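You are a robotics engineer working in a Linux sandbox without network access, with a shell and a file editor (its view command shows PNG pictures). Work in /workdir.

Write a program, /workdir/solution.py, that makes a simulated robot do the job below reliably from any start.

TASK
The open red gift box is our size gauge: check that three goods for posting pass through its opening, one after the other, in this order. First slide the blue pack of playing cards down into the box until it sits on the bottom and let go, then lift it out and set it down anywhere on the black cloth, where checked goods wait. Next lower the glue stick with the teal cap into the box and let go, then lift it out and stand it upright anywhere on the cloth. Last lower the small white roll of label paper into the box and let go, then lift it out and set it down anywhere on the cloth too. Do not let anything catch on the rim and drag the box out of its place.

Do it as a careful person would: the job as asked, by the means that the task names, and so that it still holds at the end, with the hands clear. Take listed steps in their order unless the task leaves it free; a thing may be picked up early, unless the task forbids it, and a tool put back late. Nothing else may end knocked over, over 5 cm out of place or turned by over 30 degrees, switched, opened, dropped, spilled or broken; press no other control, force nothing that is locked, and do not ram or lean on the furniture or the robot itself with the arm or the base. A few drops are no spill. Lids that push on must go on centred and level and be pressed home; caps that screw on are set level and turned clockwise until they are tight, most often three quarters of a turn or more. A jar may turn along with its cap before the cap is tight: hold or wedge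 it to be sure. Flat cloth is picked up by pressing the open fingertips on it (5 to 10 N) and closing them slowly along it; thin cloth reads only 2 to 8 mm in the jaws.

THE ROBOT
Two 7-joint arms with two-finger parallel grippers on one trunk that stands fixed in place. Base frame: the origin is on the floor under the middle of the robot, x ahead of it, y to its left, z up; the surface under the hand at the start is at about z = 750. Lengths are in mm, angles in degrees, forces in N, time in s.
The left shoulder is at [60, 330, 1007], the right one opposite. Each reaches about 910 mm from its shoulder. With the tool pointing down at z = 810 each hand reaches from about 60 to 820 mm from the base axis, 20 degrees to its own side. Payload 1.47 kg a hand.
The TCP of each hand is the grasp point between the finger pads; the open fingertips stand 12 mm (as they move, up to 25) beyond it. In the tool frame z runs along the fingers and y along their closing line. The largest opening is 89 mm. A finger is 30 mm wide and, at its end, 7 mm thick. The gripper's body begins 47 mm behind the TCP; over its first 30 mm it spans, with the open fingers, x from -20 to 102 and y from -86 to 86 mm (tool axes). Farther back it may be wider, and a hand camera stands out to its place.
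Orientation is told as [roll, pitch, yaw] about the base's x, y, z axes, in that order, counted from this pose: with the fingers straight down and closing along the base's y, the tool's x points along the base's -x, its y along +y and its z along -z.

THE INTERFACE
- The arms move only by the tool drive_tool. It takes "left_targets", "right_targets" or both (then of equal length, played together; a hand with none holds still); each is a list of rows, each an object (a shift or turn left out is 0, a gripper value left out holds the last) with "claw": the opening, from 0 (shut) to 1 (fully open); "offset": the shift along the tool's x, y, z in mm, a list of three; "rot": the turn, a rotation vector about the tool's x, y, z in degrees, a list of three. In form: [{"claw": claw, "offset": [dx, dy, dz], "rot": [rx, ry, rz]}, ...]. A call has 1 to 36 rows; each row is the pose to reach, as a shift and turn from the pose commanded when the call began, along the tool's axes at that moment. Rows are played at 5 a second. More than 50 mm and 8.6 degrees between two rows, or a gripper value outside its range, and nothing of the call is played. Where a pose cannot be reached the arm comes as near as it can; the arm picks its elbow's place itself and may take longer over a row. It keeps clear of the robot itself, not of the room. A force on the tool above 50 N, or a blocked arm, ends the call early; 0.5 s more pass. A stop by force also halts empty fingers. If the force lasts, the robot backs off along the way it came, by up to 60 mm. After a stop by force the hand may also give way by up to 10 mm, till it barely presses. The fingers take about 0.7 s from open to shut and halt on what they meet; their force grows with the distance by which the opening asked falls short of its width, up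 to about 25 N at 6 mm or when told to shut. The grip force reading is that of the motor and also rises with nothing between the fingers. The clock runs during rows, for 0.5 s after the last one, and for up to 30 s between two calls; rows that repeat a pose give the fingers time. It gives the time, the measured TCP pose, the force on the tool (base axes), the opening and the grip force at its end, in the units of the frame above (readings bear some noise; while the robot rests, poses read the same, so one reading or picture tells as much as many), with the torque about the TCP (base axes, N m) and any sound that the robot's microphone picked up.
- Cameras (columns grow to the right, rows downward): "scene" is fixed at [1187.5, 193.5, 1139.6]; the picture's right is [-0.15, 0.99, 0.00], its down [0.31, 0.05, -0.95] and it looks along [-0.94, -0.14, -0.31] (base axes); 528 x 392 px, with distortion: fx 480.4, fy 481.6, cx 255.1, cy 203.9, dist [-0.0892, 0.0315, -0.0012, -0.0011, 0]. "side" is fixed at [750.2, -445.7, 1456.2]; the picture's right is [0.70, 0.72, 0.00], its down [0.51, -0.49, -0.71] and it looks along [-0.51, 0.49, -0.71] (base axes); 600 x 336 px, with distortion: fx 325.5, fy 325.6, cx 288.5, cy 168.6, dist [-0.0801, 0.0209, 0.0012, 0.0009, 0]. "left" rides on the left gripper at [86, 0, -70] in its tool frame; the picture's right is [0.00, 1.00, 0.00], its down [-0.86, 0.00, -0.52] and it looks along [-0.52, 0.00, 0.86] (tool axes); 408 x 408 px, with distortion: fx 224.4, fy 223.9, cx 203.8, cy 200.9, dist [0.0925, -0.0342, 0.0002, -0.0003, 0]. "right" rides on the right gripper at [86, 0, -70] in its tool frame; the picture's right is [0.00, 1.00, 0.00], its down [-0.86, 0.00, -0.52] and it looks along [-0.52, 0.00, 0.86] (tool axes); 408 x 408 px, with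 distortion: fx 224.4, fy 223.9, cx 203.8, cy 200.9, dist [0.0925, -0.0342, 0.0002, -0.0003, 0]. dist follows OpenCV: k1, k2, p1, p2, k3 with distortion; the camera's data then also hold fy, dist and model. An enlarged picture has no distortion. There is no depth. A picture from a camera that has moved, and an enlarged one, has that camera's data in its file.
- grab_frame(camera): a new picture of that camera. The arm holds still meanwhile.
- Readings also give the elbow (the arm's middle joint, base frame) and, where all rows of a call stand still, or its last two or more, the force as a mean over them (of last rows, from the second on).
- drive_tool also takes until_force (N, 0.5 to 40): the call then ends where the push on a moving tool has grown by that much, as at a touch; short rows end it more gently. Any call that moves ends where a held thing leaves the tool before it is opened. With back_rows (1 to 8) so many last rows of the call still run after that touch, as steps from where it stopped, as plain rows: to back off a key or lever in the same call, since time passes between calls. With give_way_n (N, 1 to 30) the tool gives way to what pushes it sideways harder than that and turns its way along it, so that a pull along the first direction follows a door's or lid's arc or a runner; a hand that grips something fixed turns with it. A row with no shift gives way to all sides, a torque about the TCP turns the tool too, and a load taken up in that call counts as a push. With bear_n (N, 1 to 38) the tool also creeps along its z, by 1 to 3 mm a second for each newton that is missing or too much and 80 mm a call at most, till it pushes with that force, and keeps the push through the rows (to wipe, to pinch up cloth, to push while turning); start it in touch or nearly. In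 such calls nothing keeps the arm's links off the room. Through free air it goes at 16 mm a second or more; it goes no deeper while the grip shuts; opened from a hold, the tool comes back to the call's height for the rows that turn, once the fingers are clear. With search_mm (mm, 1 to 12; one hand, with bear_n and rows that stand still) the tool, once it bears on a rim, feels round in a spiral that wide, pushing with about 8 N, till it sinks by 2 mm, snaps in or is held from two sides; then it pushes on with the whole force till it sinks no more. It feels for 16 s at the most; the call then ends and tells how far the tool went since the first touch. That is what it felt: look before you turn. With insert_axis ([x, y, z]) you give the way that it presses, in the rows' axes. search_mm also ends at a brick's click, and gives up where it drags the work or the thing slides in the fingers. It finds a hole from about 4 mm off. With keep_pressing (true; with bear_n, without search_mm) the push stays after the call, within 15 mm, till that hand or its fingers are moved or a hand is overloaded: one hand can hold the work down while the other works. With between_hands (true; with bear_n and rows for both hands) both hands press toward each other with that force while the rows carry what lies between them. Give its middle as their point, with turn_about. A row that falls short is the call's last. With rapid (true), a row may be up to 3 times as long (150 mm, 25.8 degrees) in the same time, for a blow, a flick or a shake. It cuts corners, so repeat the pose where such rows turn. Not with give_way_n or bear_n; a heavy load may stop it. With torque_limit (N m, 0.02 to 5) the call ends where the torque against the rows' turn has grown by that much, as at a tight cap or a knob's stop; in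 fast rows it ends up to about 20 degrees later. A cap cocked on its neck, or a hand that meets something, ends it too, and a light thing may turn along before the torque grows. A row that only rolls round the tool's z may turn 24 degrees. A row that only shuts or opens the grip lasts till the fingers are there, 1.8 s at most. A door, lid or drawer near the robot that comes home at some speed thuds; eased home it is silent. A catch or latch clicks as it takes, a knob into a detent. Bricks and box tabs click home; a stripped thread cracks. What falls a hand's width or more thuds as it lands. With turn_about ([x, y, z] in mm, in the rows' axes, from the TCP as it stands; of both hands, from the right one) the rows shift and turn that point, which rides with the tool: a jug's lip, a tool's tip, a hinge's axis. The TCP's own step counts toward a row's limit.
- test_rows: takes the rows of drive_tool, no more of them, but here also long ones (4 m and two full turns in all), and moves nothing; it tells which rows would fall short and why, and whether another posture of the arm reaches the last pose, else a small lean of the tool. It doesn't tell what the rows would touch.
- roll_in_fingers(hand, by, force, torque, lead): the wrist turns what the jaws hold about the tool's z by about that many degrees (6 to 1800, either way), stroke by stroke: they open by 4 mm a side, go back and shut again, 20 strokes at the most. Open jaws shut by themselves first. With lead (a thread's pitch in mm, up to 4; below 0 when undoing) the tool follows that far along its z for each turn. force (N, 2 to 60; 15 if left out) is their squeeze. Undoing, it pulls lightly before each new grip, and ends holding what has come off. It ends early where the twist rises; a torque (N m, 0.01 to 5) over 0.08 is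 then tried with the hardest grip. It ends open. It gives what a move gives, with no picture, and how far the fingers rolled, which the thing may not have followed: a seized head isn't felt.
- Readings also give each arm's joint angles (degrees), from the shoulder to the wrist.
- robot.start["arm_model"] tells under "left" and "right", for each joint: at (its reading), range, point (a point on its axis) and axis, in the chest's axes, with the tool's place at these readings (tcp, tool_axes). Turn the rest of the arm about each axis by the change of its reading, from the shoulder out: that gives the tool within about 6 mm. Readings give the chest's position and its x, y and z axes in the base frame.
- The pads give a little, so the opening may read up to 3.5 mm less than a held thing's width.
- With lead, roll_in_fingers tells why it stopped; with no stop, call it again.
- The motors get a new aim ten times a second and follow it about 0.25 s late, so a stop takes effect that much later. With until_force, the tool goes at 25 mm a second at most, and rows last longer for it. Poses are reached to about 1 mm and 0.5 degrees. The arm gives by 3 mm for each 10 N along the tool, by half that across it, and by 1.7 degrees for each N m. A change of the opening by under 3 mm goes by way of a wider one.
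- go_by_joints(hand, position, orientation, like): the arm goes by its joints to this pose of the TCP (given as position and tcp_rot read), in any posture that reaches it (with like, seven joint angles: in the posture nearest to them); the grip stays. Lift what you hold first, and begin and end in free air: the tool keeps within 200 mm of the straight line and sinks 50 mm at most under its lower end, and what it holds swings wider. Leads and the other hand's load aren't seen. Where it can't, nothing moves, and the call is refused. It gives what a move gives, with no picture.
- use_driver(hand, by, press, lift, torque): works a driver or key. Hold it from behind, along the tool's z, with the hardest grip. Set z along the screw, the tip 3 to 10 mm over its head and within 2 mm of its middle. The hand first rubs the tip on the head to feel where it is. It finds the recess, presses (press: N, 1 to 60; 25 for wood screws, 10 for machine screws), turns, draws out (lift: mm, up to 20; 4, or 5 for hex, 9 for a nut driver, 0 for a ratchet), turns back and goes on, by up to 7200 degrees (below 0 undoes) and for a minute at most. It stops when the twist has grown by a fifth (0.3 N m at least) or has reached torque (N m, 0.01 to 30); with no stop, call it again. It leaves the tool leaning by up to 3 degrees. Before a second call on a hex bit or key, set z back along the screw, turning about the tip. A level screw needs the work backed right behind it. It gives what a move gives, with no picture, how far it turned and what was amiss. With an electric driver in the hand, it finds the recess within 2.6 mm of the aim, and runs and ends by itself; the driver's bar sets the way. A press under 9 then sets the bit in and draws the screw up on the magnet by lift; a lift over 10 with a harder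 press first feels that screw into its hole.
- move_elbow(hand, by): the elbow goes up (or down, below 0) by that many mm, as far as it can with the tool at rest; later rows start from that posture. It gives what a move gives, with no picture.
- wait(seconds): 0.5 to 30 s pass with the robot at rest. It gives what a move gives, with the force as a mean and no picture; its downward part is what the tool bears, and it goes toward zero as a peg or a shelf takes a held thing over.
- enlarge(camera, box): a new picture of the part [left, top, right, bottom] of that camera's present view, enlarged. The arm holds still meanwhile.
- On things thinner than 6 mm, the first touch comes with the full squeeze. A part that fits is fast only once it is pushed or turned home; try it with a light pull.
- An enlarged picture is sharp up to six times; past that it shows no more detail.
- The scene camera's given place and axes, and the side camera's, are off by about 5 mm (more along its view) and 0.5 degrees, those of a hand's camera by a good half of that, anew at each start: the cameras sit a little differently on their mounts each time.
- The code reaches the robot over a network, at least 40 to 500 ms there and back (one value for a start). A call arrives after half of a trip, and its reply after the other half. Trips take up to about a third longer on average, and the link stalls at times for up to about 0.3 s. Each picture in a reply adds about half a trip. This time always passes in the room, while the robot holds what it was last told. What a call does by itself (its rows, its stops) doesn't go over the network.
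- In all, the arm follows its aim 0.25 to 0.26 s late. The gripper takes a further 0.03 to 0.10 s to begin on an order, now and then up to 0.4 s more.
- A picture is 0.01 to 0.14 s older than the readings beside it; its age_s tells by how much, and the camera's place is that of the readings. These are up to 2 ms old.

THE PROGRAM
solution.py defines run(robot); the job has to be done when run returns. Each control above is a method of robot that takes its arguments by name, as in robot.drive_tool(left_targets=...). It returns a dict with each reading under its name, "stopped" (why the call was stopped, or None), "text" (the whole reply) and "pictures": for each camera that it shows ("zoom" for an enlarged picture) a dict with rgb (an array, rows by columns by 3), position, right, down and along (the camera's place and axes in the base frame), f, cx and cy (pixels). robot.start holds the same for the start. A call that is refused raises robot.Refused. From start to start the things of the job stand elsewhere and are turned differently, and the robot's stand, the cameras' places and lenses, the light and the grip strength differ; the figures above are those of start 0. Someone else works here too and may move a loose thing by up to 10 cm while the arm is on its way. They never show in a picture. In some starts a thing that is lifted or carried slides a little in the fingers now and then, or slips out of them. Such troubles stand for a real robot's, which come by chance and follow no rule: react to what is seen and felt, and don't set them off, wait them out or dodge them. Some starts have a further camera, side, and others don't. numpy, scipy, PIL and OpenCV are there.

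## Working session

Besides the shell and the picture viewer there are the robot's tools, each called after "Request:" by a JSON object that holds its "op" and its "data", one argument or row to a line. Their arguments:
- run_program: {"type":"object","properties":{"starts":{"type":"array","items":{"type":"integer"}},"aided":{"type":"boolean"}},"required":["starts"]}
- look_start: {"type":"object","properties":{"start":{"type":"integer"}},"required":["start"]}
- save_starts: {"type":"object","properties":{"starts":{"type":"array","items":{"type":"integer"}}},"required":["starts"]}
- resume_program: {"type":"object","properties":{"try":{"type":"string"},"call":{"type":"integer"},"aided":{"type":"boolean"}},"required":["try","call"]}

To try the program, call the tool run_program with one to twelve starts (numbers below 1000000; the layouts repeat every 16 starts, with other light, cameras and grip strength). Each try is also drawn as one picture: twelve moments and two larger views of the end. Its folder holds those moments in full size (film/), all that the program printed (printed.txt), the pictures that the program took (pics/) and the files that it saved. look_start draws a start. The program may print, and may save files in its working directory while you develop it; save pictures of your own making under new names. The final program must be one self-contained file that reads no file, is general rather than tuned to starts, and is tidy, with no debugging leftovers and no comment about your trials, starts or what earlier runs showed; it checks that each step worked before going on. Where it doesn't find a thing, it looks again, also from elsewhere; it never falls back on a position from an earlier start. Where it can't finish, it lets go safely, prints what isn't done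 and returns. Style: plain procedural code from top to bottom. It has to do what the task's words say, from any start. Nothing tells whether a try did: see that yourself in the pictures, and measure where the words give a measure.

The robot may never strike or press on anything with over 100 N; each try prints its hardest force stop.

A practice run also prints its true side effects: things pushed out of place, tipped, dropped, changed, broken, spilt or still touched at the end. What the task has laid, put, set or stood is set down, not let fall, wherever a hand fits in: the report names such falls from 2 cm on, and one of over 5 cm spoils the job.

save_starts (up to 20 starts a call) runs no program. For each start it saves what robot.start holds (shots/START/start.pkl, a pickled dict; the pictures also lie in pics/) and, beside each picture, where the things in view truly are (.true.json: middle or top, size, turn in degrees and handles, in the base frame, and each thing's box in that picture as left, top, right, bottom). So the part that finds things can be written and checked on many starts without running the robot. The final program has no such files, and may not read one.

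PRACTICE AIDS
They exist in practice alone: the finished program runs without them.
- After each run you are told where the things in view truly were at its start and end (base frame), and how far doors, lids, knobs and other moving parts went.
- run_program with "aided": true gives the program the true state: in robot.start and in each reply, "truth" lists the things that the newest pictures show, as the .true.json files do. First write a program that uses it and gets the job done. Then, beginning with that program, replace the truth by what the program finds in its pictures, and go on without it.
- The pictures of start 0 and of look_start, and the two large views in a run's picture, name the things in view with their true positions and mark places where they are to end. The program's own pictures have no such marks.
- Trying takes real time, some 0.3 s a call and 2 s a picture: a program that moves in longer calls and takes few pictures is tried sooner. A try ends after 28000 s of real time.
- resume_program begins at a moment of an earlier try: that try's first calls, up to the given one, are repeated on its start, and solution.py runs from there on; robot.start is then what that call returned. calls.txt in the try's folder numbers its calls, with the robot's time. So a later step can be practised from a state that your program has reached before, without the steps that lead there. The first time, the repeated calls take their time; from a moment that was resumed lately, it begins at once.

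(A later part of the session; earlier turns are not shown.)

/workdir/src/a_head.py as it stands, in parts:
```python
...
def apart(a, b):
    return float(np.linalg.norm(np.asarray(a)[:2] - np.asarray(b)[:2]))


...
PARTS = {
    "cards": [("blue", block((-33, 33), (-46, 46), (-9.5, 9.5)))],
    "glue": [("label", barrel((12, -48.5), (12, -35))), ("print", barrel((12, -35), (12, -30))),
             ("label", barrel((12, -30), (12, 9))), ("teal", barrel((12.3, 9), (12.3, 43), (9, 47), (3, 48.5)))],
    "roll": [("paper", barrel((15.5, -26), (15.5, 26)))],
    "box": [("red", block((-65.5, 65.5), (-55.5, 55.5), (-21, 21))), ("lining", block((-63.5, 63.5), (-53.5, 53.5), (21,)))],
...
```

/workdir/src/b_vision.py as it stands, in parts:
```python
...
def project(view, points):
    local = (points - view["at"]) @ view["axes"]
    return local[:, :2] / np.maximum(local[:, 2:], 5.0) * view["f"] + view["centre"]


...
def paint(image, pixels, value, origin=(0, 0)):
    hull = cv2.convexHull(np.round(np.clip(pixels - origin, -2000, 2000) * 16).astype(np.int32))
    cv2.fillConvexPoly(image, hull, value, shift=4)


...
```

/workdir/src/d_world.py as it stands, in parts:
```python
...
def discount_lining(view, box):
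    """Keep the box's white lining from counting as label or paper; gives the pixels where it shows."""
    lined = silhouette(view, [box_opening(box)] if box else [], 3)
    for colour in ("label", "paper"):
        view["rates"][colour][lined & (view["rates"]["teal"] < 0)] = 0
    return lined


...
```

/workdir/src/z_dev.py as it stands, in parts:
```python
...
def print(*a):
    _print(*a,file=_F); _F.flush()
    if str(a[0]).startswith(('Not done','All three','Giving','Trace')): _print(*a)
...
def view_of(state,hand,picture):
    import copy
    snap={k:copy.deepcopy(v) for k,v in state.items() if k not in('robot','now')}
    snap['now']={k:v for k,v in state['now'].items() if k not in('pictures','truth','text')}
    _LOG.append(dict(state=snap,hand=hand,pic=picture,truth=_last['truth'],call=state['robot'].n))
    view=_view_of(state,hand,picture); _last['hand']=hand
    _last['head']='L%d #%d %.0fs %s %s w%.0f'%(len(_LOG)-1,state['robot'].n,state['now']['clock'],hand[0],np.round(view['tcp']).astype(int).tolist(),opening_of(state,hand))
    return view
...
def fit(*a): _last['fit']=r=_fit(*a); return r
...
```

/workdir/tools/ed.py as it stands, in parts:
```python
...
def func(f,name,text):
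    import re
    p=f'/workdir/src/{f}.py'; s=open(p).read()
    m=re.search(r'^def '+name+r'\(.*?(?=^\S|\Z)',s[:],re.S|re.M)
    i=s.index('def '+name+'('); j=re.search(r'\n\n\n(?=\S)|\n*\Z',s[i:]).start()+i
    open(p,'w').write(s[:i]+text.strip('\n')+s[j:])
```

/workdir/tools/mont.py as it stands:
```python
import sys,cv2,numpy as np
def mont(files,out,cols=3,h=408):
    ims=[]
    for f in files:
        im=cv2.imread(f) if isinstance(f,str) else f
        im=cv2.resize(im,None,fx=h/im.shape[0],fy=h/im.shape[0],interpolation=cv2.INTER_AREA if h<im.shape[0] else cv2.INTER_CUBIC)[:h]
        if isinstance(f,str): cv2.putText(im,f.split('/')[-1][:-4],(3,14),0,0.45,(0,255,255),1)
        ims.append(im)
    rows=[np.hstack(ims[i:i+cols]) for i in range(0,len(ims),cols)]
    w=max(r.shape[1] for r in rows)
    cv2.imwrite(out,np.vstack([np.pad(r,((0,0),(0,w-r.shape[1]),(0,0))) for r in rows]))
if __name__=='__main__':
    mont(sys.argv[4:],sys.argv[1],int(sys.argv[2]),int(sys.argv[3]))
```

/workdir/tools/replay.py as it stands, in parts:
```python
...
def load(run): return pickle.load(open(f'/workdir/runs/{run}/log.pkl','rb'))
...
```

```bash
cd /workdir; cat src/e_plan.py src/f_job.py
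```

```text
# ---------------------------------------------------------------- room for the hand

def obstacles(state, without=None):
    """Points (x, y, height of the top) on the outlines of everything that stands on the table."""
    clutter = ndimage.binary_opening(state["map"] == CLUTTER, iterations=2) & (GRID[..., 0] > 280)
    outlines = [(GRID[clutter & ~ndimage.binary_erosion(clutter)], TABLE + 75)]
    for name, thing in state["things"].items():
        if name != without and not (state["held"] and state["held"]["name"] == name):
            outlines.append((footprint(thing), corners(thing)[:, 2].max()))
        if name == "box":
            outlines.append((outline(box_opening(thing)[:, :2]), RIM))
    return np.vstack([np.c_[points, np.full(len(points), top)] for points, top in outlines])


def hand_parts(opening, tilt, load=None):
    """Blocks round the fingers, the rest of the hand and its load: x from, x to, half width, depth below the TCP."""
    tip, inner = tip_length(opening), opening / 2
    blocks = [block((-15, 15), (inner + 8.5,), (tip - 24, tip)),
              block((-15, 15), (inner + 14.5,), (tip - 43, tip - 24)),
              block((-18, 18), (inner + 32,), (-47, tip - 43)),
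              block((-22, 22), (86,), (-77, -47)),
              block((0, 102), (45,), (-95, -47)),
              block((-45, 45), (62,), (-130, -77)),
              block((-48, 48), (50,), (-220, -130))]
    if load:
        blocks.append(corners(load))
    level = [points @ tool_axes(0, tilt).T @ tool_axes(0) for points in blocks]
    return [(p[:, 0].min(), p[:, 0].max(), p[:, 1].max(), p[:, 2].max()) for p in level]


def clearance(points, tcp, yaw, tilt, opening, load=None):
    """The least sideways gap between the obstacles and the hand, with its load, as it comes down to a pose."""
    parts = hand_parts(opening, tilt, load)
    if max(part[3] for part in parts[2:7]) > tcp[2] - TABLE - 14:
        return -100.0
    local = (points - tcp) @ tool_axes(yaw)
    gap = 100.0
    for x0, x1, half, depth in parts:
        x, y, _ = local[local[:, 2] < depth + 2].T
        dx, dy = np.maximum(x0 - x, x - x1), np.abs(y) - half
        distances = np.hypot(np.maximum(dx, 0), np.maximum(dy, 0)) + np.minimum(np.maximum(dx, dy), 0)
        gap = min(gap, distances.min(initial=gap))
    return gap


def strain(state, hand, p, yaw):
    """A cost for turning the hand far, and most of all for turning it near the ends of its last joint."""
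    twist = wrist_turn(hand, p, yaw)
    return 0.004 * abs(twist - present_twist(state, hand)) + 0.25 * max(0.0, abs(twist - 180) - 140)


def ways_to_grip(thing):
    """Heading, tilt and shift from the middle for each way of closing on the thing, with its width there and a cost."""
    name, size = thing["name"], SIZES[thing["name"]]
    if thing["rest"] == "upright":
        return [(yaw, 0.0, 0.0, size[0], 0.0) for yaw in range(0, 360, 15)]
    ways = []
    for k in range(3):
        if abs(thing["axes"][2, k]) < 0.3 and size[k] < 70 and (name == "cards" or k > 0):
            by_ends = name == "roll" and k == 2
            step = 4.5 if by_ends else 0.13 * max(size)
            for yaw in heading(thing["axes"][:, k]) + np.array([-90, 90]):
                for tilt in (0.0, -25.0, 55.0) if name == "glue" else (0.0,):
                    ways += [(yaw, tilt, n * step, size[k], 2.0 * by_ends + 2.0 * abs(n)) for n in (0, -1, 1, -2, 2)]
    return ways


def plan_grips(state, hand, thing):
    """The grips on a thing for which this hand has room: deep ones, or else ones that stay above the box's rim."""
    points = obstacles(state, without=thing["name"])
    points = points[np.linalg.norm(points[:, :2] - thing["at"][:2], axis=1) < 260]
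    top = corners(thing)[:, 2].max()
    depths = [(max(thing["ground"] + 2.5, top - 48), 0.0)]
    if depths[0][0] < RIM + 2.5 < (top - 7 if thing["rest"] in ("upright", "side", "end") else thing["at"][2] - 3):
        depths.append((RIM + 2.5, 12.0))
    grips = []
    for (yaw, tilt, shift, width, cost), (tips, shallow) in product(ways_to_grip(thing), depths):
        # The middle of the pads' ends goes to the chosen point of the thing.
        ends = at_height(thing["at"] + shift * unit(yaw), tips + 15 * abs(np.sin(np.radians(tilt))))
        tcp = ends - tip_length(width) * tool_axes(yaw, tilt)[:, 2]
        if not reaches(hand, tcp, yaw, tilt):
            continue
        options = []
        for play in (12.0, 8.0, 5.5, 3.5):
            opening = min(FULL_OPEN, width + 2 * play)
            gap = clearance(points, tcp, yaw, tilt, opening)
            if gap > 2:
                options.append((min(gap, play) + 0.1 * min(gap, 25), opening))
        if options:
            value, opening = max(options)
            grips.append({"hand": hand, "tcp": tcp, "yaw": yaw, "tilt": tilt, "width": width, "opening": opening,
                          "value": value - cost - shallow - strain(state, hand, tcp, yaw)})
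    return grips


def plan_nudge(state, hand, thing):
    """Where to press on a thing with the shut fingertips, and how far to draw it to give the fingers room."""
    box, points = state["things"]["box"], obstacles(state, without=thing["name"])
    if beyond_wall(thing["at"], box) < 0:
        way = box["at"] - thing["at"]
    else:
        gaps = np.linalg.norm(points[:, None, :2] - footprint(thing), axis=2).min(axis=1)
        way = thing["at"] - points[gaps < gaps.min() + 6].mean(axis=0)
    length, way = np.clip(np.linalg.norm(way[:2]), 10, 28), unit(heading(way))
    lowest = resting(thing["name"], thing["rest"], thing["at"], 0, thing["ground"])
    nudges = []
    for back, twist in product(np.arange(-12, 13, 2.0), range(0, 360, 15)):
        yaw = heading(way) + twist
        tcp = at_height(thing["at"] - back * way, corners(lowest)[:, 2].max() + tip_length(0))
        # What rolls moves half as far as the fingertips, whose end must stay over it.
        cover = back + 15 * abs(np.cos(np.radians(twist))) + 6 * abs(np.sin(np.radians(twist))) - 3
        draw = min(length, cover) * 2 if thing["rest"] == "lying" else length
        if draw > 8 and reaches(hand, tcp, yaw) and min(clearance(points, tcp + s * draw * way, yaw, 0.0, 0.0) for s in (0, 1)) > 2.5:
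            nudges.append((draw - 0.8 * abs(back) - strain(state, hand, tcp, yaw), tuple(tcp), yaw, tuple(draw * way)))
    return max(nudges, default=None)


def hold_from(thing, tcp, axes):
    """The thing in the tool's frame, once the shutting fingers have centred and squared it."""
    local = axes.T @ thing["axes"]
    across = local[:, np.argmax(np.abs(local[1]))]
    square = Rotation.align_vectors([[0, np.sign(across[1]), 0]], [across])[0].as_matrix()
    return dict(thing, at=axes.T @ (thing["at"] - tcp) * [1, 0, 1], axes=square @ local)


def levelling_tilt(hold):
    """The tilt of the hand that brings the held thing level for its way of resting."""
    up = hold["axes"] @ RESTS[hold["name"]][hold["rest"]][0][2]
    return float(np.degrees(np.arctan2(up[0], -up[2])))


def landing(hold, xy, yaw, ground):
    """The TCP at which the held thing, levelled, has its middle over xy and just touches the ground."""
    tilt = levelling_tilt(hold)
    parts = hand_parts(hold["width"], tilt, hold)
    return at_height(np.asarray(xy)[:2] - (tool_axes(yaw, tilt) @ hold["at"])[:2], ground + max(parts[0][3], parts[-1][3]))


def spots(state, hand, hold, goal):
    """Places for the goal (box, cloth or table), each with its ground, a value and the hand's headings there."""
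    things = state["things"]
    if goal == "box":
        return [(things["box"]["at"][:2], FLOOR, 0.0, things["box"]["yaw"] + np.arange(0, 360, 90))]
    radius = np.linalg.norm((corners(hold) - hold["at"])[:, :2], axis=1).max()
    depth = cloth_depth(state)
    if goal == "cloth":
        value = np.where(depth > radius + 12, 0.3 * np.minimum(depth, max(radius + 25, 75)), -np.inf)
        value -= 0.02 * np.linalg.norm(GRID - SHOULDER[hand], axis=-1)
    else:
        # Bare wood between the things and the cloth is certain to be table top.
        span = np.vstack([GRID[depth > 0], state["trodden"]]).astype(np.float32)
        inside = np.zeros(depth.shape, np.uint8)
        paint(inside, (span - GRID[0, 0])[:, ::-1] / CELL, 1)
        room = ndimage.distance_transform_edt(ndimage.binary_closing(state["map"] == WOOD, iterations=2)) * CELL
        value = np.where((room > radius + 15) & (inside > 0), 0.2 * np.minimum(room, radius + 50), -np.inf)
        value -= 0.03 * np.max([np.linalg.norm(GRID - SHOULDER[each], axis=-1) for each in HANDS], axis=0)
    for name, thing in things.items():
        if name != hold["name"]:
            gap = np.linalg.norm(GRID - thing["at"][:2], axis=-1) - radius - {"box": 86, "cards": 57}.get(name, 30)
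            value = np.where(gap > 10, value + 0.25 * np.minimum(gap, 70), -np.inf)
    found = []
    for index in np.argsort(-value, axis=None)[:np.isfinite(value).sum()]:
        xy = GRID.reshape(-1, 2)[index]
        usable = all(reaches(each, xy) for each in (HANDS if goal == "shared" else (hand,)))
        if usable and all(apart(xy, spot[0]) > 25 for spot in found):
            found.append((xy, TABLE + (2.0 if goal == "cloth" else 0.0), value.flat[index],
                          bearing(hand, xy) + np.arange(45, 330, 30)))
        if len(found) == 12:
            break
    return found


def plan_landing(state, hand, hold, goal):
    """The best place and heading at which this hand can set the thing down, or None."""
    points, tilt = obstacles(state, without=hold["name"]), levelling_tilt(hold)
    if not -45 < tilt < 72 or (goal == "box" and abs(tilt) > 20):
        return None
    others = [thing["at"] for name, thing in state["things"].items() if name not in ("box", hold["name"])]
    landings = []
    for xy, ground, value, yaws in spots(state, hand, hold, goal):
        # A load that slips should not fall on another good.
        way = way_round(hand, state["things"][hold["name"]]["at"], at_height(xy, ground))
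        value -= 6.0 * sum(np.linalg.norm(way - p[:2], axis=1).min() < 80 for p in others)
        near = points[np.linalg.norm(points[:, :2] - xy, axis=1) < 280]
        for yaw in yaws:
            tcp = landing(hold, xy, yaw, ground)
            gap = clearance(near, tcp, yaw, tilt, hold["width"] + 12, hold) if reaches(hand, tcp, yaw, tilt) else 0
            if gap > (2 if goal == "box" else 10):
                landings.append({"xy": xy, "ground": ground, "yaw": yaw,
                                 "value": value + 0.4 * min(gap, 30) - strain(state, hand, tcp, yaw)})
    return max(landings, key=lambda place: place["value"], default=None)


def plan_transfer(state, name, goal):
    """The grip to take the thing with and where to: the goal, or else a free place from which it can go on."""
    thing = state["things"][name]
    grips = [grip for hand in HANDS for grip in plan_grips(state, hand, thing)]
    grips.sort(key=lambda grip: 0.01 * apart(thing["at"], SHOULDER[grip["hand"]]) - grip["value"]
               - 2 * (grip["hand"] == state["active"]))
    rest = "upright" if name == "glue" else thing["rest"]
    steps = [(goal, rest), ("shared", rest)]
    if rest != thing["rest"]:
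        steps += [("table", rest), ("table", thing["rest"])]
    for target, rest in steps:
        tried = set()
        for grip in grips:
            hold = dict(hold_from(thing, grip["tcp"], tool_axes(grip["yaw"], grip["tilt"])), width=grip["width"], rest=rest)
            kind = (grip["hand"], grip["width"], round(levelling_tilt(hold) / 10), round(hold["at"][0] / 8))
            if kind not in tried and plan_landing(state, grip["hand"], hold, target):
                return dict(grip, target=target, rest=rest)
            tried.add(kind)
    return None


# ---------------------------------------------------------------- taking and setting down

def differs(a, b, shift, twist):
    period = RESTS[a["name"]][a["rest"]][1]
    turned = period and abs(wrap(a["yaw"] - b["yaw"], period)) > twist
    return a["rest"] != b["rest"] or turned or apart(a["at"], b["at"]) > shift


def pick_up(state, name, grip):
    """Come down round the thing, if it is still there, and shut the fingers."""
    hand, yaw, tilt, thing = grip["hand"], grip["yaw"], grip["tilt"], state["things"][name]
    top = max(corners(thing)[:, 2].max(), RIM if apart(thing["at"], state["things"]["box"]["at"]) < 160 else TABLE)
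    travel(state, hand, at_height(grip["tcp"], TABLE + 150), yaw, tilt, grip["opening"])
    move_exactly(state, hand, at_height(grip["tcp"], top + 12 + hand_parts(grip["opening"], tilt)[0][3]), yaw, tilt)
    state["things"][name] = dict(thing, unsure=True)
    if not hard_to_see(thing) and not still_there(state, hand, thing):
        raise Setback(WORDS[name] + " is not where it was a moment ago")
    if move(state, hand, grip["tcp"], yaw, tilt, pace=5.0, touch=4.0):
        if tool_pose(state, hand)[0][2] > grip["tcp"][2] + 4:
            raise Setback("the fingers met something above " + WORDS[name])

    set_fingers(state, hand, 0.0)
    width = opening_of(state, hand)
    if not -4.5 < width - grip["width"] < 2:
        set_fingers(state, hand, grip["opening"])
        raise Setback("the fingers closed to %.0f mm on %s" % (width, WORDS[name]))
    hold = hold_from(thing, tool_pose(state, hand)[0], tool_axes(yaw, tilt))
    state["held"] = dict(hold, hand=hand, width=width, rest=grip["rest"])


def nudge(state, hand, name):
    """Draw a thing that the fingers cannot get round into the open."""
    thing = state["things"][name]
    plan = plan_nudge(state, hand, thing)
    if plan is None:
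        raise Setback("no hand can take " + WORDS[name])
    tcp, yaw, draw = np.array(plan[1]), plan[2], np.array(plan[3])
    above = at_height(tcp, max(corners(thing)[:, 2].max(), RIM) + 12 + tip_length(0))
    travel(state, hand, at_height(tcp, TABLE + 150), yaw, opening=0.0)
    move_exactly(state, hand, above, yaw)
    move(state, hand, tcp - [0, 0, 5], yaw, pace=2.5, touch=2.0)
    shift = tool_pose(state, hand)[1].T @ draw
    drive(state, hand, [{"offset": (share * shift).tolist()} for share in np.r_[0, np.linspace(0, 1, 18), 1, 1]], bear_n=3.0)
    move(state, hand, tool_pose(state, hand)[0] + [0, 0, 8], yaw, pace=3.0)
    thing["unsure"] = True


def lower_to_touch(state, hand, xy, yaw, tilt, ground):
    """Lower the load gently until it bears. Tells whether it then stands on the ground, and not on something else."""
    held = state["held"]
    tcp = landing(held, xy, yaw, ground)
    move_exactly(state, hand, at_height(tcp, tool_pose(state, hand)[0][2]), yaw, tilt)
    for height, pace, force in ((RIM - ground + 6, 5.0, 3.0), (6.0, 5.0, 3.0), (-15.0, 1.5, 2.5)):
        if tool_pose(state, hand)[0][2] > tcp[2] + height and move(state, hand, tcp + [0, 0, height], yaw, tilt, pace=pace, touch=force):
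            break
    else:
        return False
    if tool_pose(state, hand)[0][2] - tcp[2] > 14:
        look(state, hand)
    return tool_pose(state, hand)[0][2] - landing(held, xy, yaw, ground)[2] <= 14


def let_go(state, hand, ground, play=7.0):
    held, (tcp, axes) = state["held"], tool_pose(state, hand)
    state["held"] = None
    set_fingers(state, hand, held["width"] + 2 * play)
    direction = axes @ held["axes"] @ RESTS[held["name"]][held["rest"]][0].T
    placed = resting(held["name"], held["rest"], tcp + axes @ held["at"], heading(direction[:, 0]), ground)
    state["things"][held["name"]] = dict(placed, unsure=True)
    if opening_of(state, hand) < held["width"] + 4:
        set_fingers(state, hand, held["width"] + 2 * play)
    rise(state, hand, TABLE + 150)


def set_down(state, hand, goal):
    """Carry the held thing to the goal, check the place and the hold from above it, lower the thing and let go."""
    held, bumps = state["held"], 0
    for _ in range(6):
        place = plan_landing(state, hand, held, goal)
        if place is None:
            raise Setback("there is no room for " + WORDS[held["name"]])
        xy, yaw, ground, box = place["xy"], place["yaw"], place["ground"], state["things"]["box"]
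        tilt = levelling_tilt(held)
        travel(state, hand, landing(held, xy, yaw, ground + 40), yaw, tilt)
        seen = look(state, hand)
        if goal == "box":
            if "box" not in seen:
                search(state, "box")
            if "box" not in seen or differs(state["things"]["box"], box, 8, 4):
                continue
            xy, yaw = state["things"]["box"]["at"][:2], yaw + wrap(state["things"]["box"]["yaw"] - box["yaw"], 180)
        elif goal == "cloth" and cloth_depth(state)[cell_of(xy)] < 25:
            continue
        tcp = landing(held, xy, yaw, ground)
        if abs(levelling_tilt(held) - tilt) > 1 or clearance(obstacles(state), tcp, yaw, tilt, held["width"] + 12, held) < 1:
            continue
        if lower_to_touch(state, hand, xy, yaw, tilt, ground):
            let_go(state, hand, ground, 7.0 if goal == "box" else 10.0)
            return
        bumps += 1
        if bumps == 2:
            break
    raise Setback(WORDS[held["name"]] + " could not be lowered into its place")


def put_away_safely(state):
    """Set down whatever is held, on a free place or else right where it is, and lift the hands clear."""
    if state["held"]:
        hand = state["held"]["hand"]
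        try:
            set_down(state, hand, "table")
        except Setback:
            if state["held"]:
                here, axes = tool_pose(state, hand)
                move(state, hand, at_height(here, TABLE), *yaw_and_tilt(axes), pace=4.0, touch=3.0)
                let_go(state, hand, TABLE)
    for hand in HANDS:
        rise(state, hand, TABLE + 150)


def rests_at(state, name, goal):
    thing = state["things"][name]
    if goal == "box":
        return beyond_wall(footprint(thing), state["things"]["box"]).max() < 3 and thing["ground"] == FLOOR
    if goal == "cloth":
        on_cloth = ndimage.binary_fill_holes(cloth_depth(state) > 0)[cell_of(footprint(thing))].all()
        return bool(on_cloth) and (name != "glue" or thing["rest"] == "upright")
    return True


def transfer(state, name, goal):
    """One try at moving a thing towards the goal. Tells whether it was set down there and is seen to rest there."""
    things = state["things"]
    for needed in ("box", name):
        if things[needed].get("unsure"):
            search(state, needed)
    plan = plan_transfer(state, name, goal)
    hand = plan["hand"] if plan else min(HANDS, key=lambda hand: apart(things[name]["at"], SHOULDER[hand]))
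    if hand not in state["mount"]:
        calibrate(state, hand, name)
        return False

    before, box = things[name], things["box"]
    yaw = plan["yaw"] if plan else bearing(hand, before["at"]) + 180
    seen = look_from_above(state, hand, before["at"], yaw, opening=plan["opening"] if plan else FULL_OPEN)
    if name not in seen and (not hard_to_see(before) or "box" not in seen or differs(things["box"], box, 8, 4)):
        search(state, name)
        return False
    plan = plan_transfer(state, name, goal)
    if apart(things[name]["at"], before["at"]) > 45 or (plan and plan["hand"] != hand):
        return False
    if plan is None:
        nudge(state, hand, name)
        return False

    pick_up(state, name, plan)
    state["trodden"].append(before["at"][:2])
    set_down(state, hand, plan["target"])
    if name not in look_from_above(state, hand, things[name]["at"], yaw_and_tilt(tool_pose(state, hand)[1])[0]):
        search(state, name)
    return plan["target"] == goal and rests_at(state, name, goal)


def bring(state, name, goal):
    """Bring a thing to the box or the cloth, through whatever setbacks, unless the same one keeps coming."""
    setbacks = []
    for _ in range(20):
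        try:
            put_away_safely(state)
            if transfer(state, name, goal):
                return
        except Setback as setback:
            print("Setback:", setback)
            setbacks.append(str(setback))
            if setbacks.count(str(setback)) == 5:
                break
    raise Setback(WORDS[name] + " could not be brought to the " + goal)


def astray(state):
    """The goods that a fresh look does not show resting on the cloth."""
    seen = survey_cloth(state)
    for name in GOODS:
        if name not in seen:
            search(state, name)
    return [name for name in GOODS if not rests_at(state, name, "cloth")]


# ---------------------------------------------------------------- the job

def run(robot):
    state = {"robot": robot, "now": robot.start, "things": {}, "held": None, "active": None, "mount": {}, "tone": {},
             "map": np.full(GRID.shape[:2], UNSEEN, np.uint8), "trodden": []}
    steps, checked = [(name, goal) for name in GOODS for goal in ("box", "cloth")], False
    try:
        for hand in HANDS:
            take_in(state, view_of(state, hand, robot.start["pictures"][hand]))
        survey_cloth(state)
        for name in ("box",) + GOODS:
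            if name not in state["things"]:
                search(state, name)
            state["trodden"].append(state["things"][name]["at"][:2])
        for _ in range(3):
            while steps:
                bring(state, *steps[0])
                steps.pop(0)
            steps = [(name, "cloth") for name in astray(state)]
            checked = not steps
            if checked:
                break
    except (Setback, robot.Refused) as trouble:
        print("Giving up:", trouble)
    try:
        put_away_safely(state)
        for hand in HANDS:
            rise(state, hand, TABLE + 220)
    except (Setback, robot.Refused) as trouble:
        print("Not done: lifting the hands clear;", trouble)
    for name, goal in steps:
        print("Not done: bringing", WORDS[name], "to the", goal)
    if checked:
        print("All three goods have passed through the box and wait on the cloth.")
    elif not steps:
        print("Not done: the last check of the cloth")
```

```bash
cd /workdir; cat src/z_dev.py; ls tools runs; cat tools/ed.py tools/replay.py tools/glance.py tools/evalprop.py tools/fsum.sh tools/sum.sh
```

```text
# ======== development wrapper ========
import pickle as _pk, time as _time, traceback as _tb
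_N={'cards':'pack of cards','glue':'glue stick','roll':'thermal label roll','box':'gift box'}
_F=open('dev.txt','w'); _print=print
def print(*a):
    _print(*a,file=_F); _F.flush()
    if str(a[0]).startswith(('Not done','All three','Giving','Trace')): _print(*a)
_LOG=[]; _T={}; _last={}
def _truth(r):
    out={}
    for t in r.get('truth',[]) or []:
        for k,n in _N.items():
            if t['name']==n and 'centre' in t: out[k]=t
    return out
class _Robot:
    def __init__(s,r): s.r=r; s.start=r.start; s.Refused=r.Refused; s.n=0; _last['truth']=_truth(r.start)
    def __getattr__(s,k):
        f=getattr(s.r,k)
        def g(**a):
            s.n+=1; r=f(**a)
            if k in('grab_frame','enlarge'): _last['truth']=_truth(r)
            if r.get('stopped') and 'as much as was asked' not in r['stopped']: print('   #%d STOP'%s.n,r.get('clock'),r['stopped'][:90])
            for kk,v in r.items():
                if any(w in kk for w in('sound','heard','micro','short')): print('   #%d'%s.n,kk,v)
            return r
        return g
_view_of=view_of
def view_of(state,hand,picture):
    import copy
    snap={k:copy.deepcopy(v) for k,v in state.items() if k not in('robot','now')}
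    snap['now']={k:v for k,v in state['now'].items() if k not in('pictures','truth','text')}
    _LOG.append(dict(state=snap,hand=hand,pic=picture,truth=_last['truth'],call=state['robot'].n))
    view=_view_of(state,hand,picture); _last['hand']=hand
    _last['head']='L%d #%d %.0fs %s %s w%.0f'%(len(_LOG)-1,state['robot'].n,state['now']['clock'],hand[0],np.round(view['tcp']).astype(int).tolist(),opening_of(state,hand))
    return view
def _moved(state):
    h=state['held']
    for n,t in _last['truth'].items():
        if n in _T and not(h and h['name']==n) and _T[n][1] and apart(t['centre'],_T[n][0]['centre'])>4: print('   MOVED',n,_T[n][0]['centre'],'->',t['centre'],t['yaw'],t['tilt'])
        _T[n]=(t,not(h and h['name']==n))
    if h and h['name'] in _T: _T[h['name']]=(_T[h['name']][0],False)
_fit=fit
def fit(*a): _last['fit']=r=_fit(*a); return r
_still=still_there
def still_there(state,hand,thing):
    r=_still(state,hand,thing); a=_last['fit']; _LOG[-1]['glance']=thing
    print(_last['head'],'glance',thing['name'],r,'fill %.2f shift %.1f seen %.2f'%(a['fill'],apart(a['at'],thing['at']),a['seen'])); _moved(state); return r
_take_in=take_in
def take_in(state,view):
    seen=_take_in(state,view); T=_last['truth']; s=_last['head']
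    for n in sorted(seen):
        c=state['things'][n]; t=T.get(n); tag=n+('' if c['rest']==list(RESTS[n])[0] else '/'+c['rest'])+('/lean' if any(c['lean']) else '/rim' if c['ground']==RIM else '')
        if t: s+=' | %s %.0f,%.0f'%(tag,*(c['at']-t['centre'])[:2])+(' dz%.0f'%(c['at'][2]-t['centre'][2]) if abs(c['at'][2]-t['centre'][2])>3 else '')+('' if c['rest']=='upright' else ' %.0f°'%wrap(c['yaw']-t['yaw'],180))
        else: s+=' | %s @%.0f,%.0f'%(tag,*c['at'][:2])
    h=state['held']
    if h:
        s+=' || held %s x%.1f z%.1f p%.1f'%(h['name'],h['at'][0],h['at'][2],levelling_tilt(h))
        t=T.get(h['name'])
        if t: e=view['tool'].T@(np.array(t['centre'])-view['tcp']); s+=' (true x%.1f z%.1f t%s)'%(e[0],e[2],t['tilt'])
    print(s); _moved(state)
    return seen
def _wrap(name,show=True):
    f=globals()[name]
    def g(state,*a,**k):
        r=f(state,*a,**k)
        if name=='plan_transfer':
            q=r and '%s %s/%s yaw%.0f tilt%.0f open%.0f v%.1f'%tuple(r[z] for z in('hand','target','rest','yaw','tilt','opening','value'))
            if q!=_last.get('plan'): print('   plan',*a,'->',q)
            _last['plan']=q; return r
        print('  ',name,*[x for x in a if isinstance(x,str)],'->',(round(r,1) if isinstance(r,float) else r), np.round(state['mount'].get(a[0],0),1) if name=='calibrate' else '')
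        return r
    globals()[name]=g
for _n in ('plan_transfer','calibrate','search','bring','nudge','astray'): _wrap(_n)
_move=move; _E=[]
def move(state,hand,goal,*a,**k):
    r=_move(state,hand,goal,*a,**k)
    if not r:
        e=np.linalg.norm(tool_pose(state,hand)[0]-goal); _E.append(e)
        J=state['now'][hand+'_joint angles']
        if e>3.5 or abs(J[6])>168 or abs(J[0])>150 or state['now'][hand+'_elbow'][2]<1050: print('   #%d move err %.1f'%(state['robot'].n,e),np.round(goal),J)
    return r
_ltt=lower_to_touch
def lower_to_touch(state,hand,xy,yaw,tilt,ground):
    h=state['held']
    if _last.get('fault')==h['name'] and ground==FLOOR:
        _last['fault']=None; rng=_last['rng']
        d=rng.uniform(*FAULT_R)*(1.6 if h['name']=='glue' else 1)*unit(rng.uniform(0,360)); p=tool_pose(state,hand)[0]+d
        print('   FAULT drop',h['name'],np.round(d))
        move(state,hand,p,yaw+rng.uniform(-30,30),tilt+(rng.uniform(-8,8) if h['name']=='glue' else 0))
        state['robot'].drive_tool(**{hand+'_targets':[{'claw':min(1,(h['width']+25)/89)}]*3})
        set_fingers(state,hand,0)
    z=landing(h,xy,yaw,ground)[2]; r=_ltt(state,hand,xy,yaw,tilt,ground)
    print('   lower_to_touch',hand,'->','%.1f%s'%(tool_pose(state,hand)[0][2]-z,'' if r else 'X')); return r
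FAULTS=[]; FAULT_R=(0,60); SEED=0
#FAULTS
_bring=bring
def bring(state,name,goal):
    if not FAULTS: return _bring(state,name,goal)
    _last['rng']=np.random.default_rng(SEED+int(abs(state['robot'].start['left_position'][1])*100+abs(state['robot'].start['left_wrist_force'][0])*1e4))
    for n in FAULTS:
        if n in _last.get('dead',()): continue
        try: _last['fault']=n; _bring(state,n,'box'); _bring(state,n,'cloth')
        except Setback as e: print('Giving up on',n); _last['dead']=_last.get('dead',())+(n,)
    put_away_safely(state); raise _Over()
class _Over(Exception): pass
_run=run
def run(robot):
    try: _run(_Robot(robot))
    except _Over: pass
    except Exception: print(_tb.format_exc())
    finally:
        print('move err rms %.1f max %.1f'%(np.sqrt(np.mean(np.square(_E))),max(_E)))
        _pk.dump(_LOG,open('log.pkl','wb'))
runs:
002_start0
003_start0
004_start0
004_start1
005_start0
005_start1
006_start0
006_start1
006_start2
006_start3
007_start10
007_start11
007_start4
007_start5
007_start6
007_start7
007_start8
007_start9
008_start0
008_start2
008_start3
009_start1
009_start6
009_start8
010_start1
010_start12
010_start13
010_start8
011_start1
012_start10
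012_start12
012_start13
012_start14
012_start15
012_start9
013_start12
013_start13
013_start6
013_start8
014_start11
014_start13
014_start2
014_start7

tools:
colors.py
ed.py
evalcand.py
evalcore.py
evalhold.py
evallog.py
evalprop.py
evalroll.py
evalstart.py
evalvis.py
fsum.sh
glance.py
inbox.py
lib0.py
mont.py
mountfit.py
replay.py
sum.sh
truth.py
def sub(f,a,b,n=1):
    p=f'/workdir/src/{f}.py'; s=open(p).read()
    assert s.count(a)>=1,('missing',f,a)
    assert n!=1 or s.count(a)==1,('multiple',f,a)
    open(p,'w').write(s.replace(a,b))
def func(f,name,text):
    import re
    p=f'/workdir/src/{f}.py'; s=open(p).read()
    m=re.search(r'^def '+name+r'\(.*?(?=^\S|\Z)',s[:],re.S|re.M)
    i=s.index('def '+name+'('); j=re.search(r'\n\n\n(?=\S)|\n*\Z',s[i:]).start()+i
    open(p,'w').write(s[:i]+text.strip('\n')+s[j:])
import sys,pickle,copy; sys.path.insert(0,'/workdir/tools')
from mont import mont
exec(''.join(open(f).read() for f in sorted(__import__('glob').glob('/workdir/src/[a-f]_*.py'))))
def load(run): return pickle.load(open(f'/workdir/runs/{run}/log.pkl','rb'))
def replay(l):
    state=copy.deepcopy(l['state']); state['robot']=None
    if state['held']: pass
    for t in state['things'].values(): t.setdefault('lean',(0,0))
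    view=view_of(state,l['hand'],l['pic']); seen=take_in(state,view); return state,view,seen
def overlay(view,things=()):
    R=view['rates']; im=np.zeros(view['size']+(3,),np.uint8)+60
    im[view['wood']]=(40,80,120); im[view['dark']]=(20,20,20)
    im[R['lining']>0]=(170,170,170); im[R['paper']>0]=(255,255,255); im[R['red']>0]=(0,0,255); im[R['blue']>0]=(255,80,0); im[R['teal']>0]=(160,200,0); im[~view['shown']]=(90,0,90)
    return draw(im,view,things)
def draw(im,view,things):
    for t in things:
        for _,p in PARTS[t['name']]:
            cv2.polylines(im,[cv2.convexHull(np.round(np.clip(project(view,p@t['axes'].T+t['at']),-2000,2000)).astype(np.int32))],True,(0,255,255),1)
    return im
def undist(pic):
    K=np.array([[pic['f'],0,pic['cx']],[0,pic.get('fy',pic['f']),pic['cy']],[0,0,1]]); K2=K.copy(); K2[1,1]=K[0,0]
    return cv2.undistort(pic['rgb'][:,:,::-1].copy(),K,np.array(pic.get('dist',np.zeros(5)),float),None,K2)
def mapim(state):
    im=np.array([(90,0,90),(40,80,120),(20,20,20),(255,255,255),(0,120,0)],np.uint8)[state['map']]
    im=cv2.resize(im,None,fx=2,fy=2,interpolation=0)
    for p in obstacles(state): im[tuple(2*np.array(cell_of(p)))]=(0,0,255)
    return im
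if __name__=='__main__':
    L=load(sys.argv[1]); ims=[]
    for a in sys.argv[2:]:
        i=int(a.rstrip('mcr')); state,view,seen=replay(L[i])
        th=[state['things'][n] for n in seen]+([carried(state['held'],view)] if state['held'] else [])
        print(i,{n:[t['rest']]+[round(float(t[k]),2) for k in('seen','fill','spill','alone')] for n,t in state['things'].items() if n in seen})
        im=mapim(state) if 'm' in a else overlay(view,th) if 'c' in a else undist(L[i]['pic']) if 'r' in a else draw(undist(L[i]['pic']),view,th)
        cv2.putText(im,a,(3,20),0,0.7,(0,255,0),2); ims.append(im)
    mont(ims,'/workdir/out/a.png',4,330)
import sys; sys.path.insert(0,'/workdir/tools')
from replay import *
ims=[]
for a in sys.argv[1:]:
    run,i=a.split(':'); L=load(run); l=L[int(i)]; st=copy.deepcopy(l['state'])
    view=view_of(st,l['hand'],l['pic']); discount_lining(view,st['things']['box'])
    t=l.get('glance') or st['things']['glue']
    print(a,t['rest'],t['lean'],np.round(t['at']),l['truth'].get(t['name']))
    im=draw(undist(l['pic']),view,[t]); cv2.putText(im,a,(3,20),0,0.7,(0,255,0),2); ims.append(im)
    ims.append(overlay(view,[t]))
mont(ims,'/workdir/out/a.png',4,330)
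import sys,glob,os; sys.path.insert(0,'/workdir/tools')
from replay import *
import replay as R
name=sys.argv[1]; rows=[]
for d in sorted(glob.glob('/workdir/runs/0*/log.pkl')):
  run=d.split('/')[-2]
  if run<'008': continue
  L=load(run); cnt={}
  for i,l in enumerate(L):
    st=l['state']; k=l['truth'].get(name); b=l['truth'].get('box'); hand=l['hand']; B=st['things'].get('box')
    if not k or not b or not B or st['held'] or hand not in st['mount'] or apart(b['centre'],B['at'])>6 or b['centre'][2]>773 or 'glance' in l: continue
    if apart(k['centre'],b['centre'])>110: continue
    key=(tuple(np.round(np.array(k['centre'])/4)))
    flat=k['centre'][2]<{'cards':765,'glue':768}[name] or (name=='glue' and k['tilt']<3)
    if cnt.get(key,0)>=(1 if flat else 3) or (flat and apart(k['centre'],b['centre'])<5 and cnt.get('mid',0)>=1): continue
    view=view_of(st,hand,l['pic']); discount_lining(view,B)
    if apart(view['at'],k['centre'])>0.5*(view['at'][2]-RIM): continue
    cnt[key]=cnt.get(key,0)+1
    if apart(k['centre'],b['centre'])<5: cnt['mid']=1
    got=[]; pf=R.propped_fits
    c=[t for t in candidates(view,name,B) if apart(t['at'],k['centre'])<70]
    if not c: print(run,i,'NONE',k['centre'],k['tilt']); continue
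    t=max(c,key=lambda t:t['score']); e=t['at']-k['centre']
    tilt=np.degrees(np.arccos(np.clip(t['axes'][2,2],-1,1)))
    bad=np.linalg.norm(e)>5.5
    if bad or not flat: print('BAD' if bad else '   ',run,i,'h%d'%view['tcp'][2],'true z%d t%d'%(k['centre'][2],k['tilt']),'| %s g%d t%.0f err'%(t['rest'],t['ground'],tilt),np.round(e),'fill %.2f spill %.2f'%(t['fill'],t['spill']))
    rows.append((flat,bad))
print('flat',sum(f for f,b in rows),'bad',sum(f and b for f,b in rows),'| propped',sum(not f for f,b in rows),'bad',sum(b and not f for f,b in rows))
for d in /workdir/runs/$1_start*; do echo "== $(basename $d)"; grep -nE "Setback|STOP|MOVED|Giving|Trace|nudge|FAULT|False" $d/dev.txt | grep -v "slipped out" | cut -c1-110 | uniq -f1 -c | head -${2:-30}; done
for d in /workdir/runs/$1_start*; do echo "== $(basename $d) looks $(grep -c '^L' $d/dev.txt)"; grep -E "Setback|STOP|MOVED|move err [0-9]|search|shared|table/|Giving|Trace|nudge|FAULT|glance.*False|astray -> \[.+\]" $d/dev.txt | cut -c1-150; grep held $d/dev.txt | python3 -c "
import sys,re
for l in sys.stdin:
    m=re.search(r'held (\w+) x(\S+) z(\S+) p(\S+).*true x(\S+) z(\S+) t(\d+)',l)
    if m and ((int(m[7])>2 and m[1]!='roll') or abs(float(m[2])-float(m[5]))>3 or abs(float(m[3])-float(m[6]))>3 or (m[1]=='cards' and float(m[6])>15)): print('   ',l.split()[0],l.split('||')[1].strip())
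"; grep lower_to $d/dev.txt | awk '{printf "%s ",$4} END {print ""}'; done
```

```bash
cd /workdir; python3 - <<'E'
import sys; sys.path.insert(0,'tools')
from ed import *
func('b_vision','cover','''
def cover(view, thing):
    """The window of the picture around a thing, and in it the number of the part that each pixel shows."""
    parts = PARTS[thing["name"]]
    shapes = [project(view, points @ thing["axes"].T + thing["at"]) for _, points in parts]
    limit = np.array(view["size"][::-1])
    low = np.clip(np.vstack(shapes).min(axis=0) - 10, 0, limit - 1).astype(int)
    high = np.clip(np.vstack(shapes).max(axis=0) + 11, low + 1, limit).astype(int)
    labels = np.zeros((high - low)[::-1], np.uint8)
    # The parts are stacked along the thing's z, and nearer ones hide farther ones.
    eye = (view["at"] - thing["at"]) @ thing["axes"][:, 2]
    for index in sorted(range(len(parts)), key=lambda index: -abs(np.clip(eye, parts[index][1][0, 2], parts[index][1][-1, 2]) - eye)):
        paint(labels, shapes[index], index + 1, low)
    return np.s_[low[1]:high[1], low[0]:high[0]], labels
''')
E
cat > tools/evalglance.py <<'E'
import sys,glob,os; sys.path.insert(0,'/workdir/tools')
from replay import *
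for d in sorted(glob.glob('/workdir/runs/0*/log.pkl')):
  run=d.split('/')[-2]
  if run<'012': continue
  L=load(run); out=[]
  for i,l in enumerate(L):
    if 'glance' not in l or l['glance']['name']!=sys.argv[1]: continue
    st=copy.deepcopy(l['state']); t=l['glance']; t.setdefault('lean',(0,0))
    view=view_of(st,l['hand'],l['pic']); discount_lining(view,st['things']['box'])
    a=fit(view, lambda x: dict(t, at=t["at"] + [*x, 0]), [0, 0], [5, 5])
    k=l['truth'].get(t['name']); e=np.linalg.norm(t['at']-k['centre']) if k else -1
    out.append('%d:%s f%.2f s%.0f e%.0f'%(i,t['rest'][0],a['fill'],apart(a['at'],t['at']),e))
  print(run,' | '.join(out))
E
python3 tools/evalglance.py glue
```

```text
012_start10 18:u f0.95 s2 e1 | 22:u f0.89 s2 e1
012_start12 22:u f0.95 s0 e1 | 26:u f0.86 s2 e1
012_start13 18:u f0.93 s1 e1 | 22:u f0.83 s0 e1
012_start14 26:u f0.93 s1 e2 | 30:u f0.88 s2 e2
012_start15 18:u f0.92 s3 e1 | 22:u f0.77 s1 e1
012_start9 27:u f0.90 s0 e2 | 31:u f0.95 s1 e1 | 35:u f0.80 s1 e1
013_start12 
013_start13 
013_start6 
013_start8 
014_start11 26:u f0.92 s2 e2 | 33:l f0.95 s0 e1 | 37:u f0.91 s0 e3 | 41:u f0.81 s1 e3 | 61:u f0.99 s1 e2 | 65:l f0.98 s11 e6 | 68:u f0.36 s6 e22 | 71:u f0.36 s5 e22 | 74:u f0.36 s5 e22 | 77:l f0.99 s11 e6
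014_start13 36:u f0.94 s1 e1 | 43:l f0.82 s1 e2 | 46:l f0.80 s2 e2 | 49:l f0.84 s2 e3 | 52:l f0.83 s3 e3 | 55:l f0.80 s1 e2
014_start2 24:u f0.94 s1 e1 | 28:l f0.82 s1 e2 | 31:l f0.83 s2 e3 | 34:l f0.82 s2 e3 | 37:l f0.82 s2 e3 | 40:l f0.84 s2 e3
014_start7 21:u f0.89 s1 e2 | 25:u f0.69 s1 e2 | 29:u f0.75 s0 e2 | 54:u f1.00 s1 e2 | 58:u f0.80 s1 e2 | 62:u f0.82 s0 e1 | 85:u f0.99 s0 e2 | 89:u f0.88 s1 e2 | 93:u f0.82 s0 e2 | 113:u f1.00 s1 e2 | 117:u f0.07 s18 e18 | 120:u f0.07 s17 e18 | 123:u f0.07 s18 e18 | 126:u f0.07 s17 e18 | 129:u f0.07 s17 e18
```

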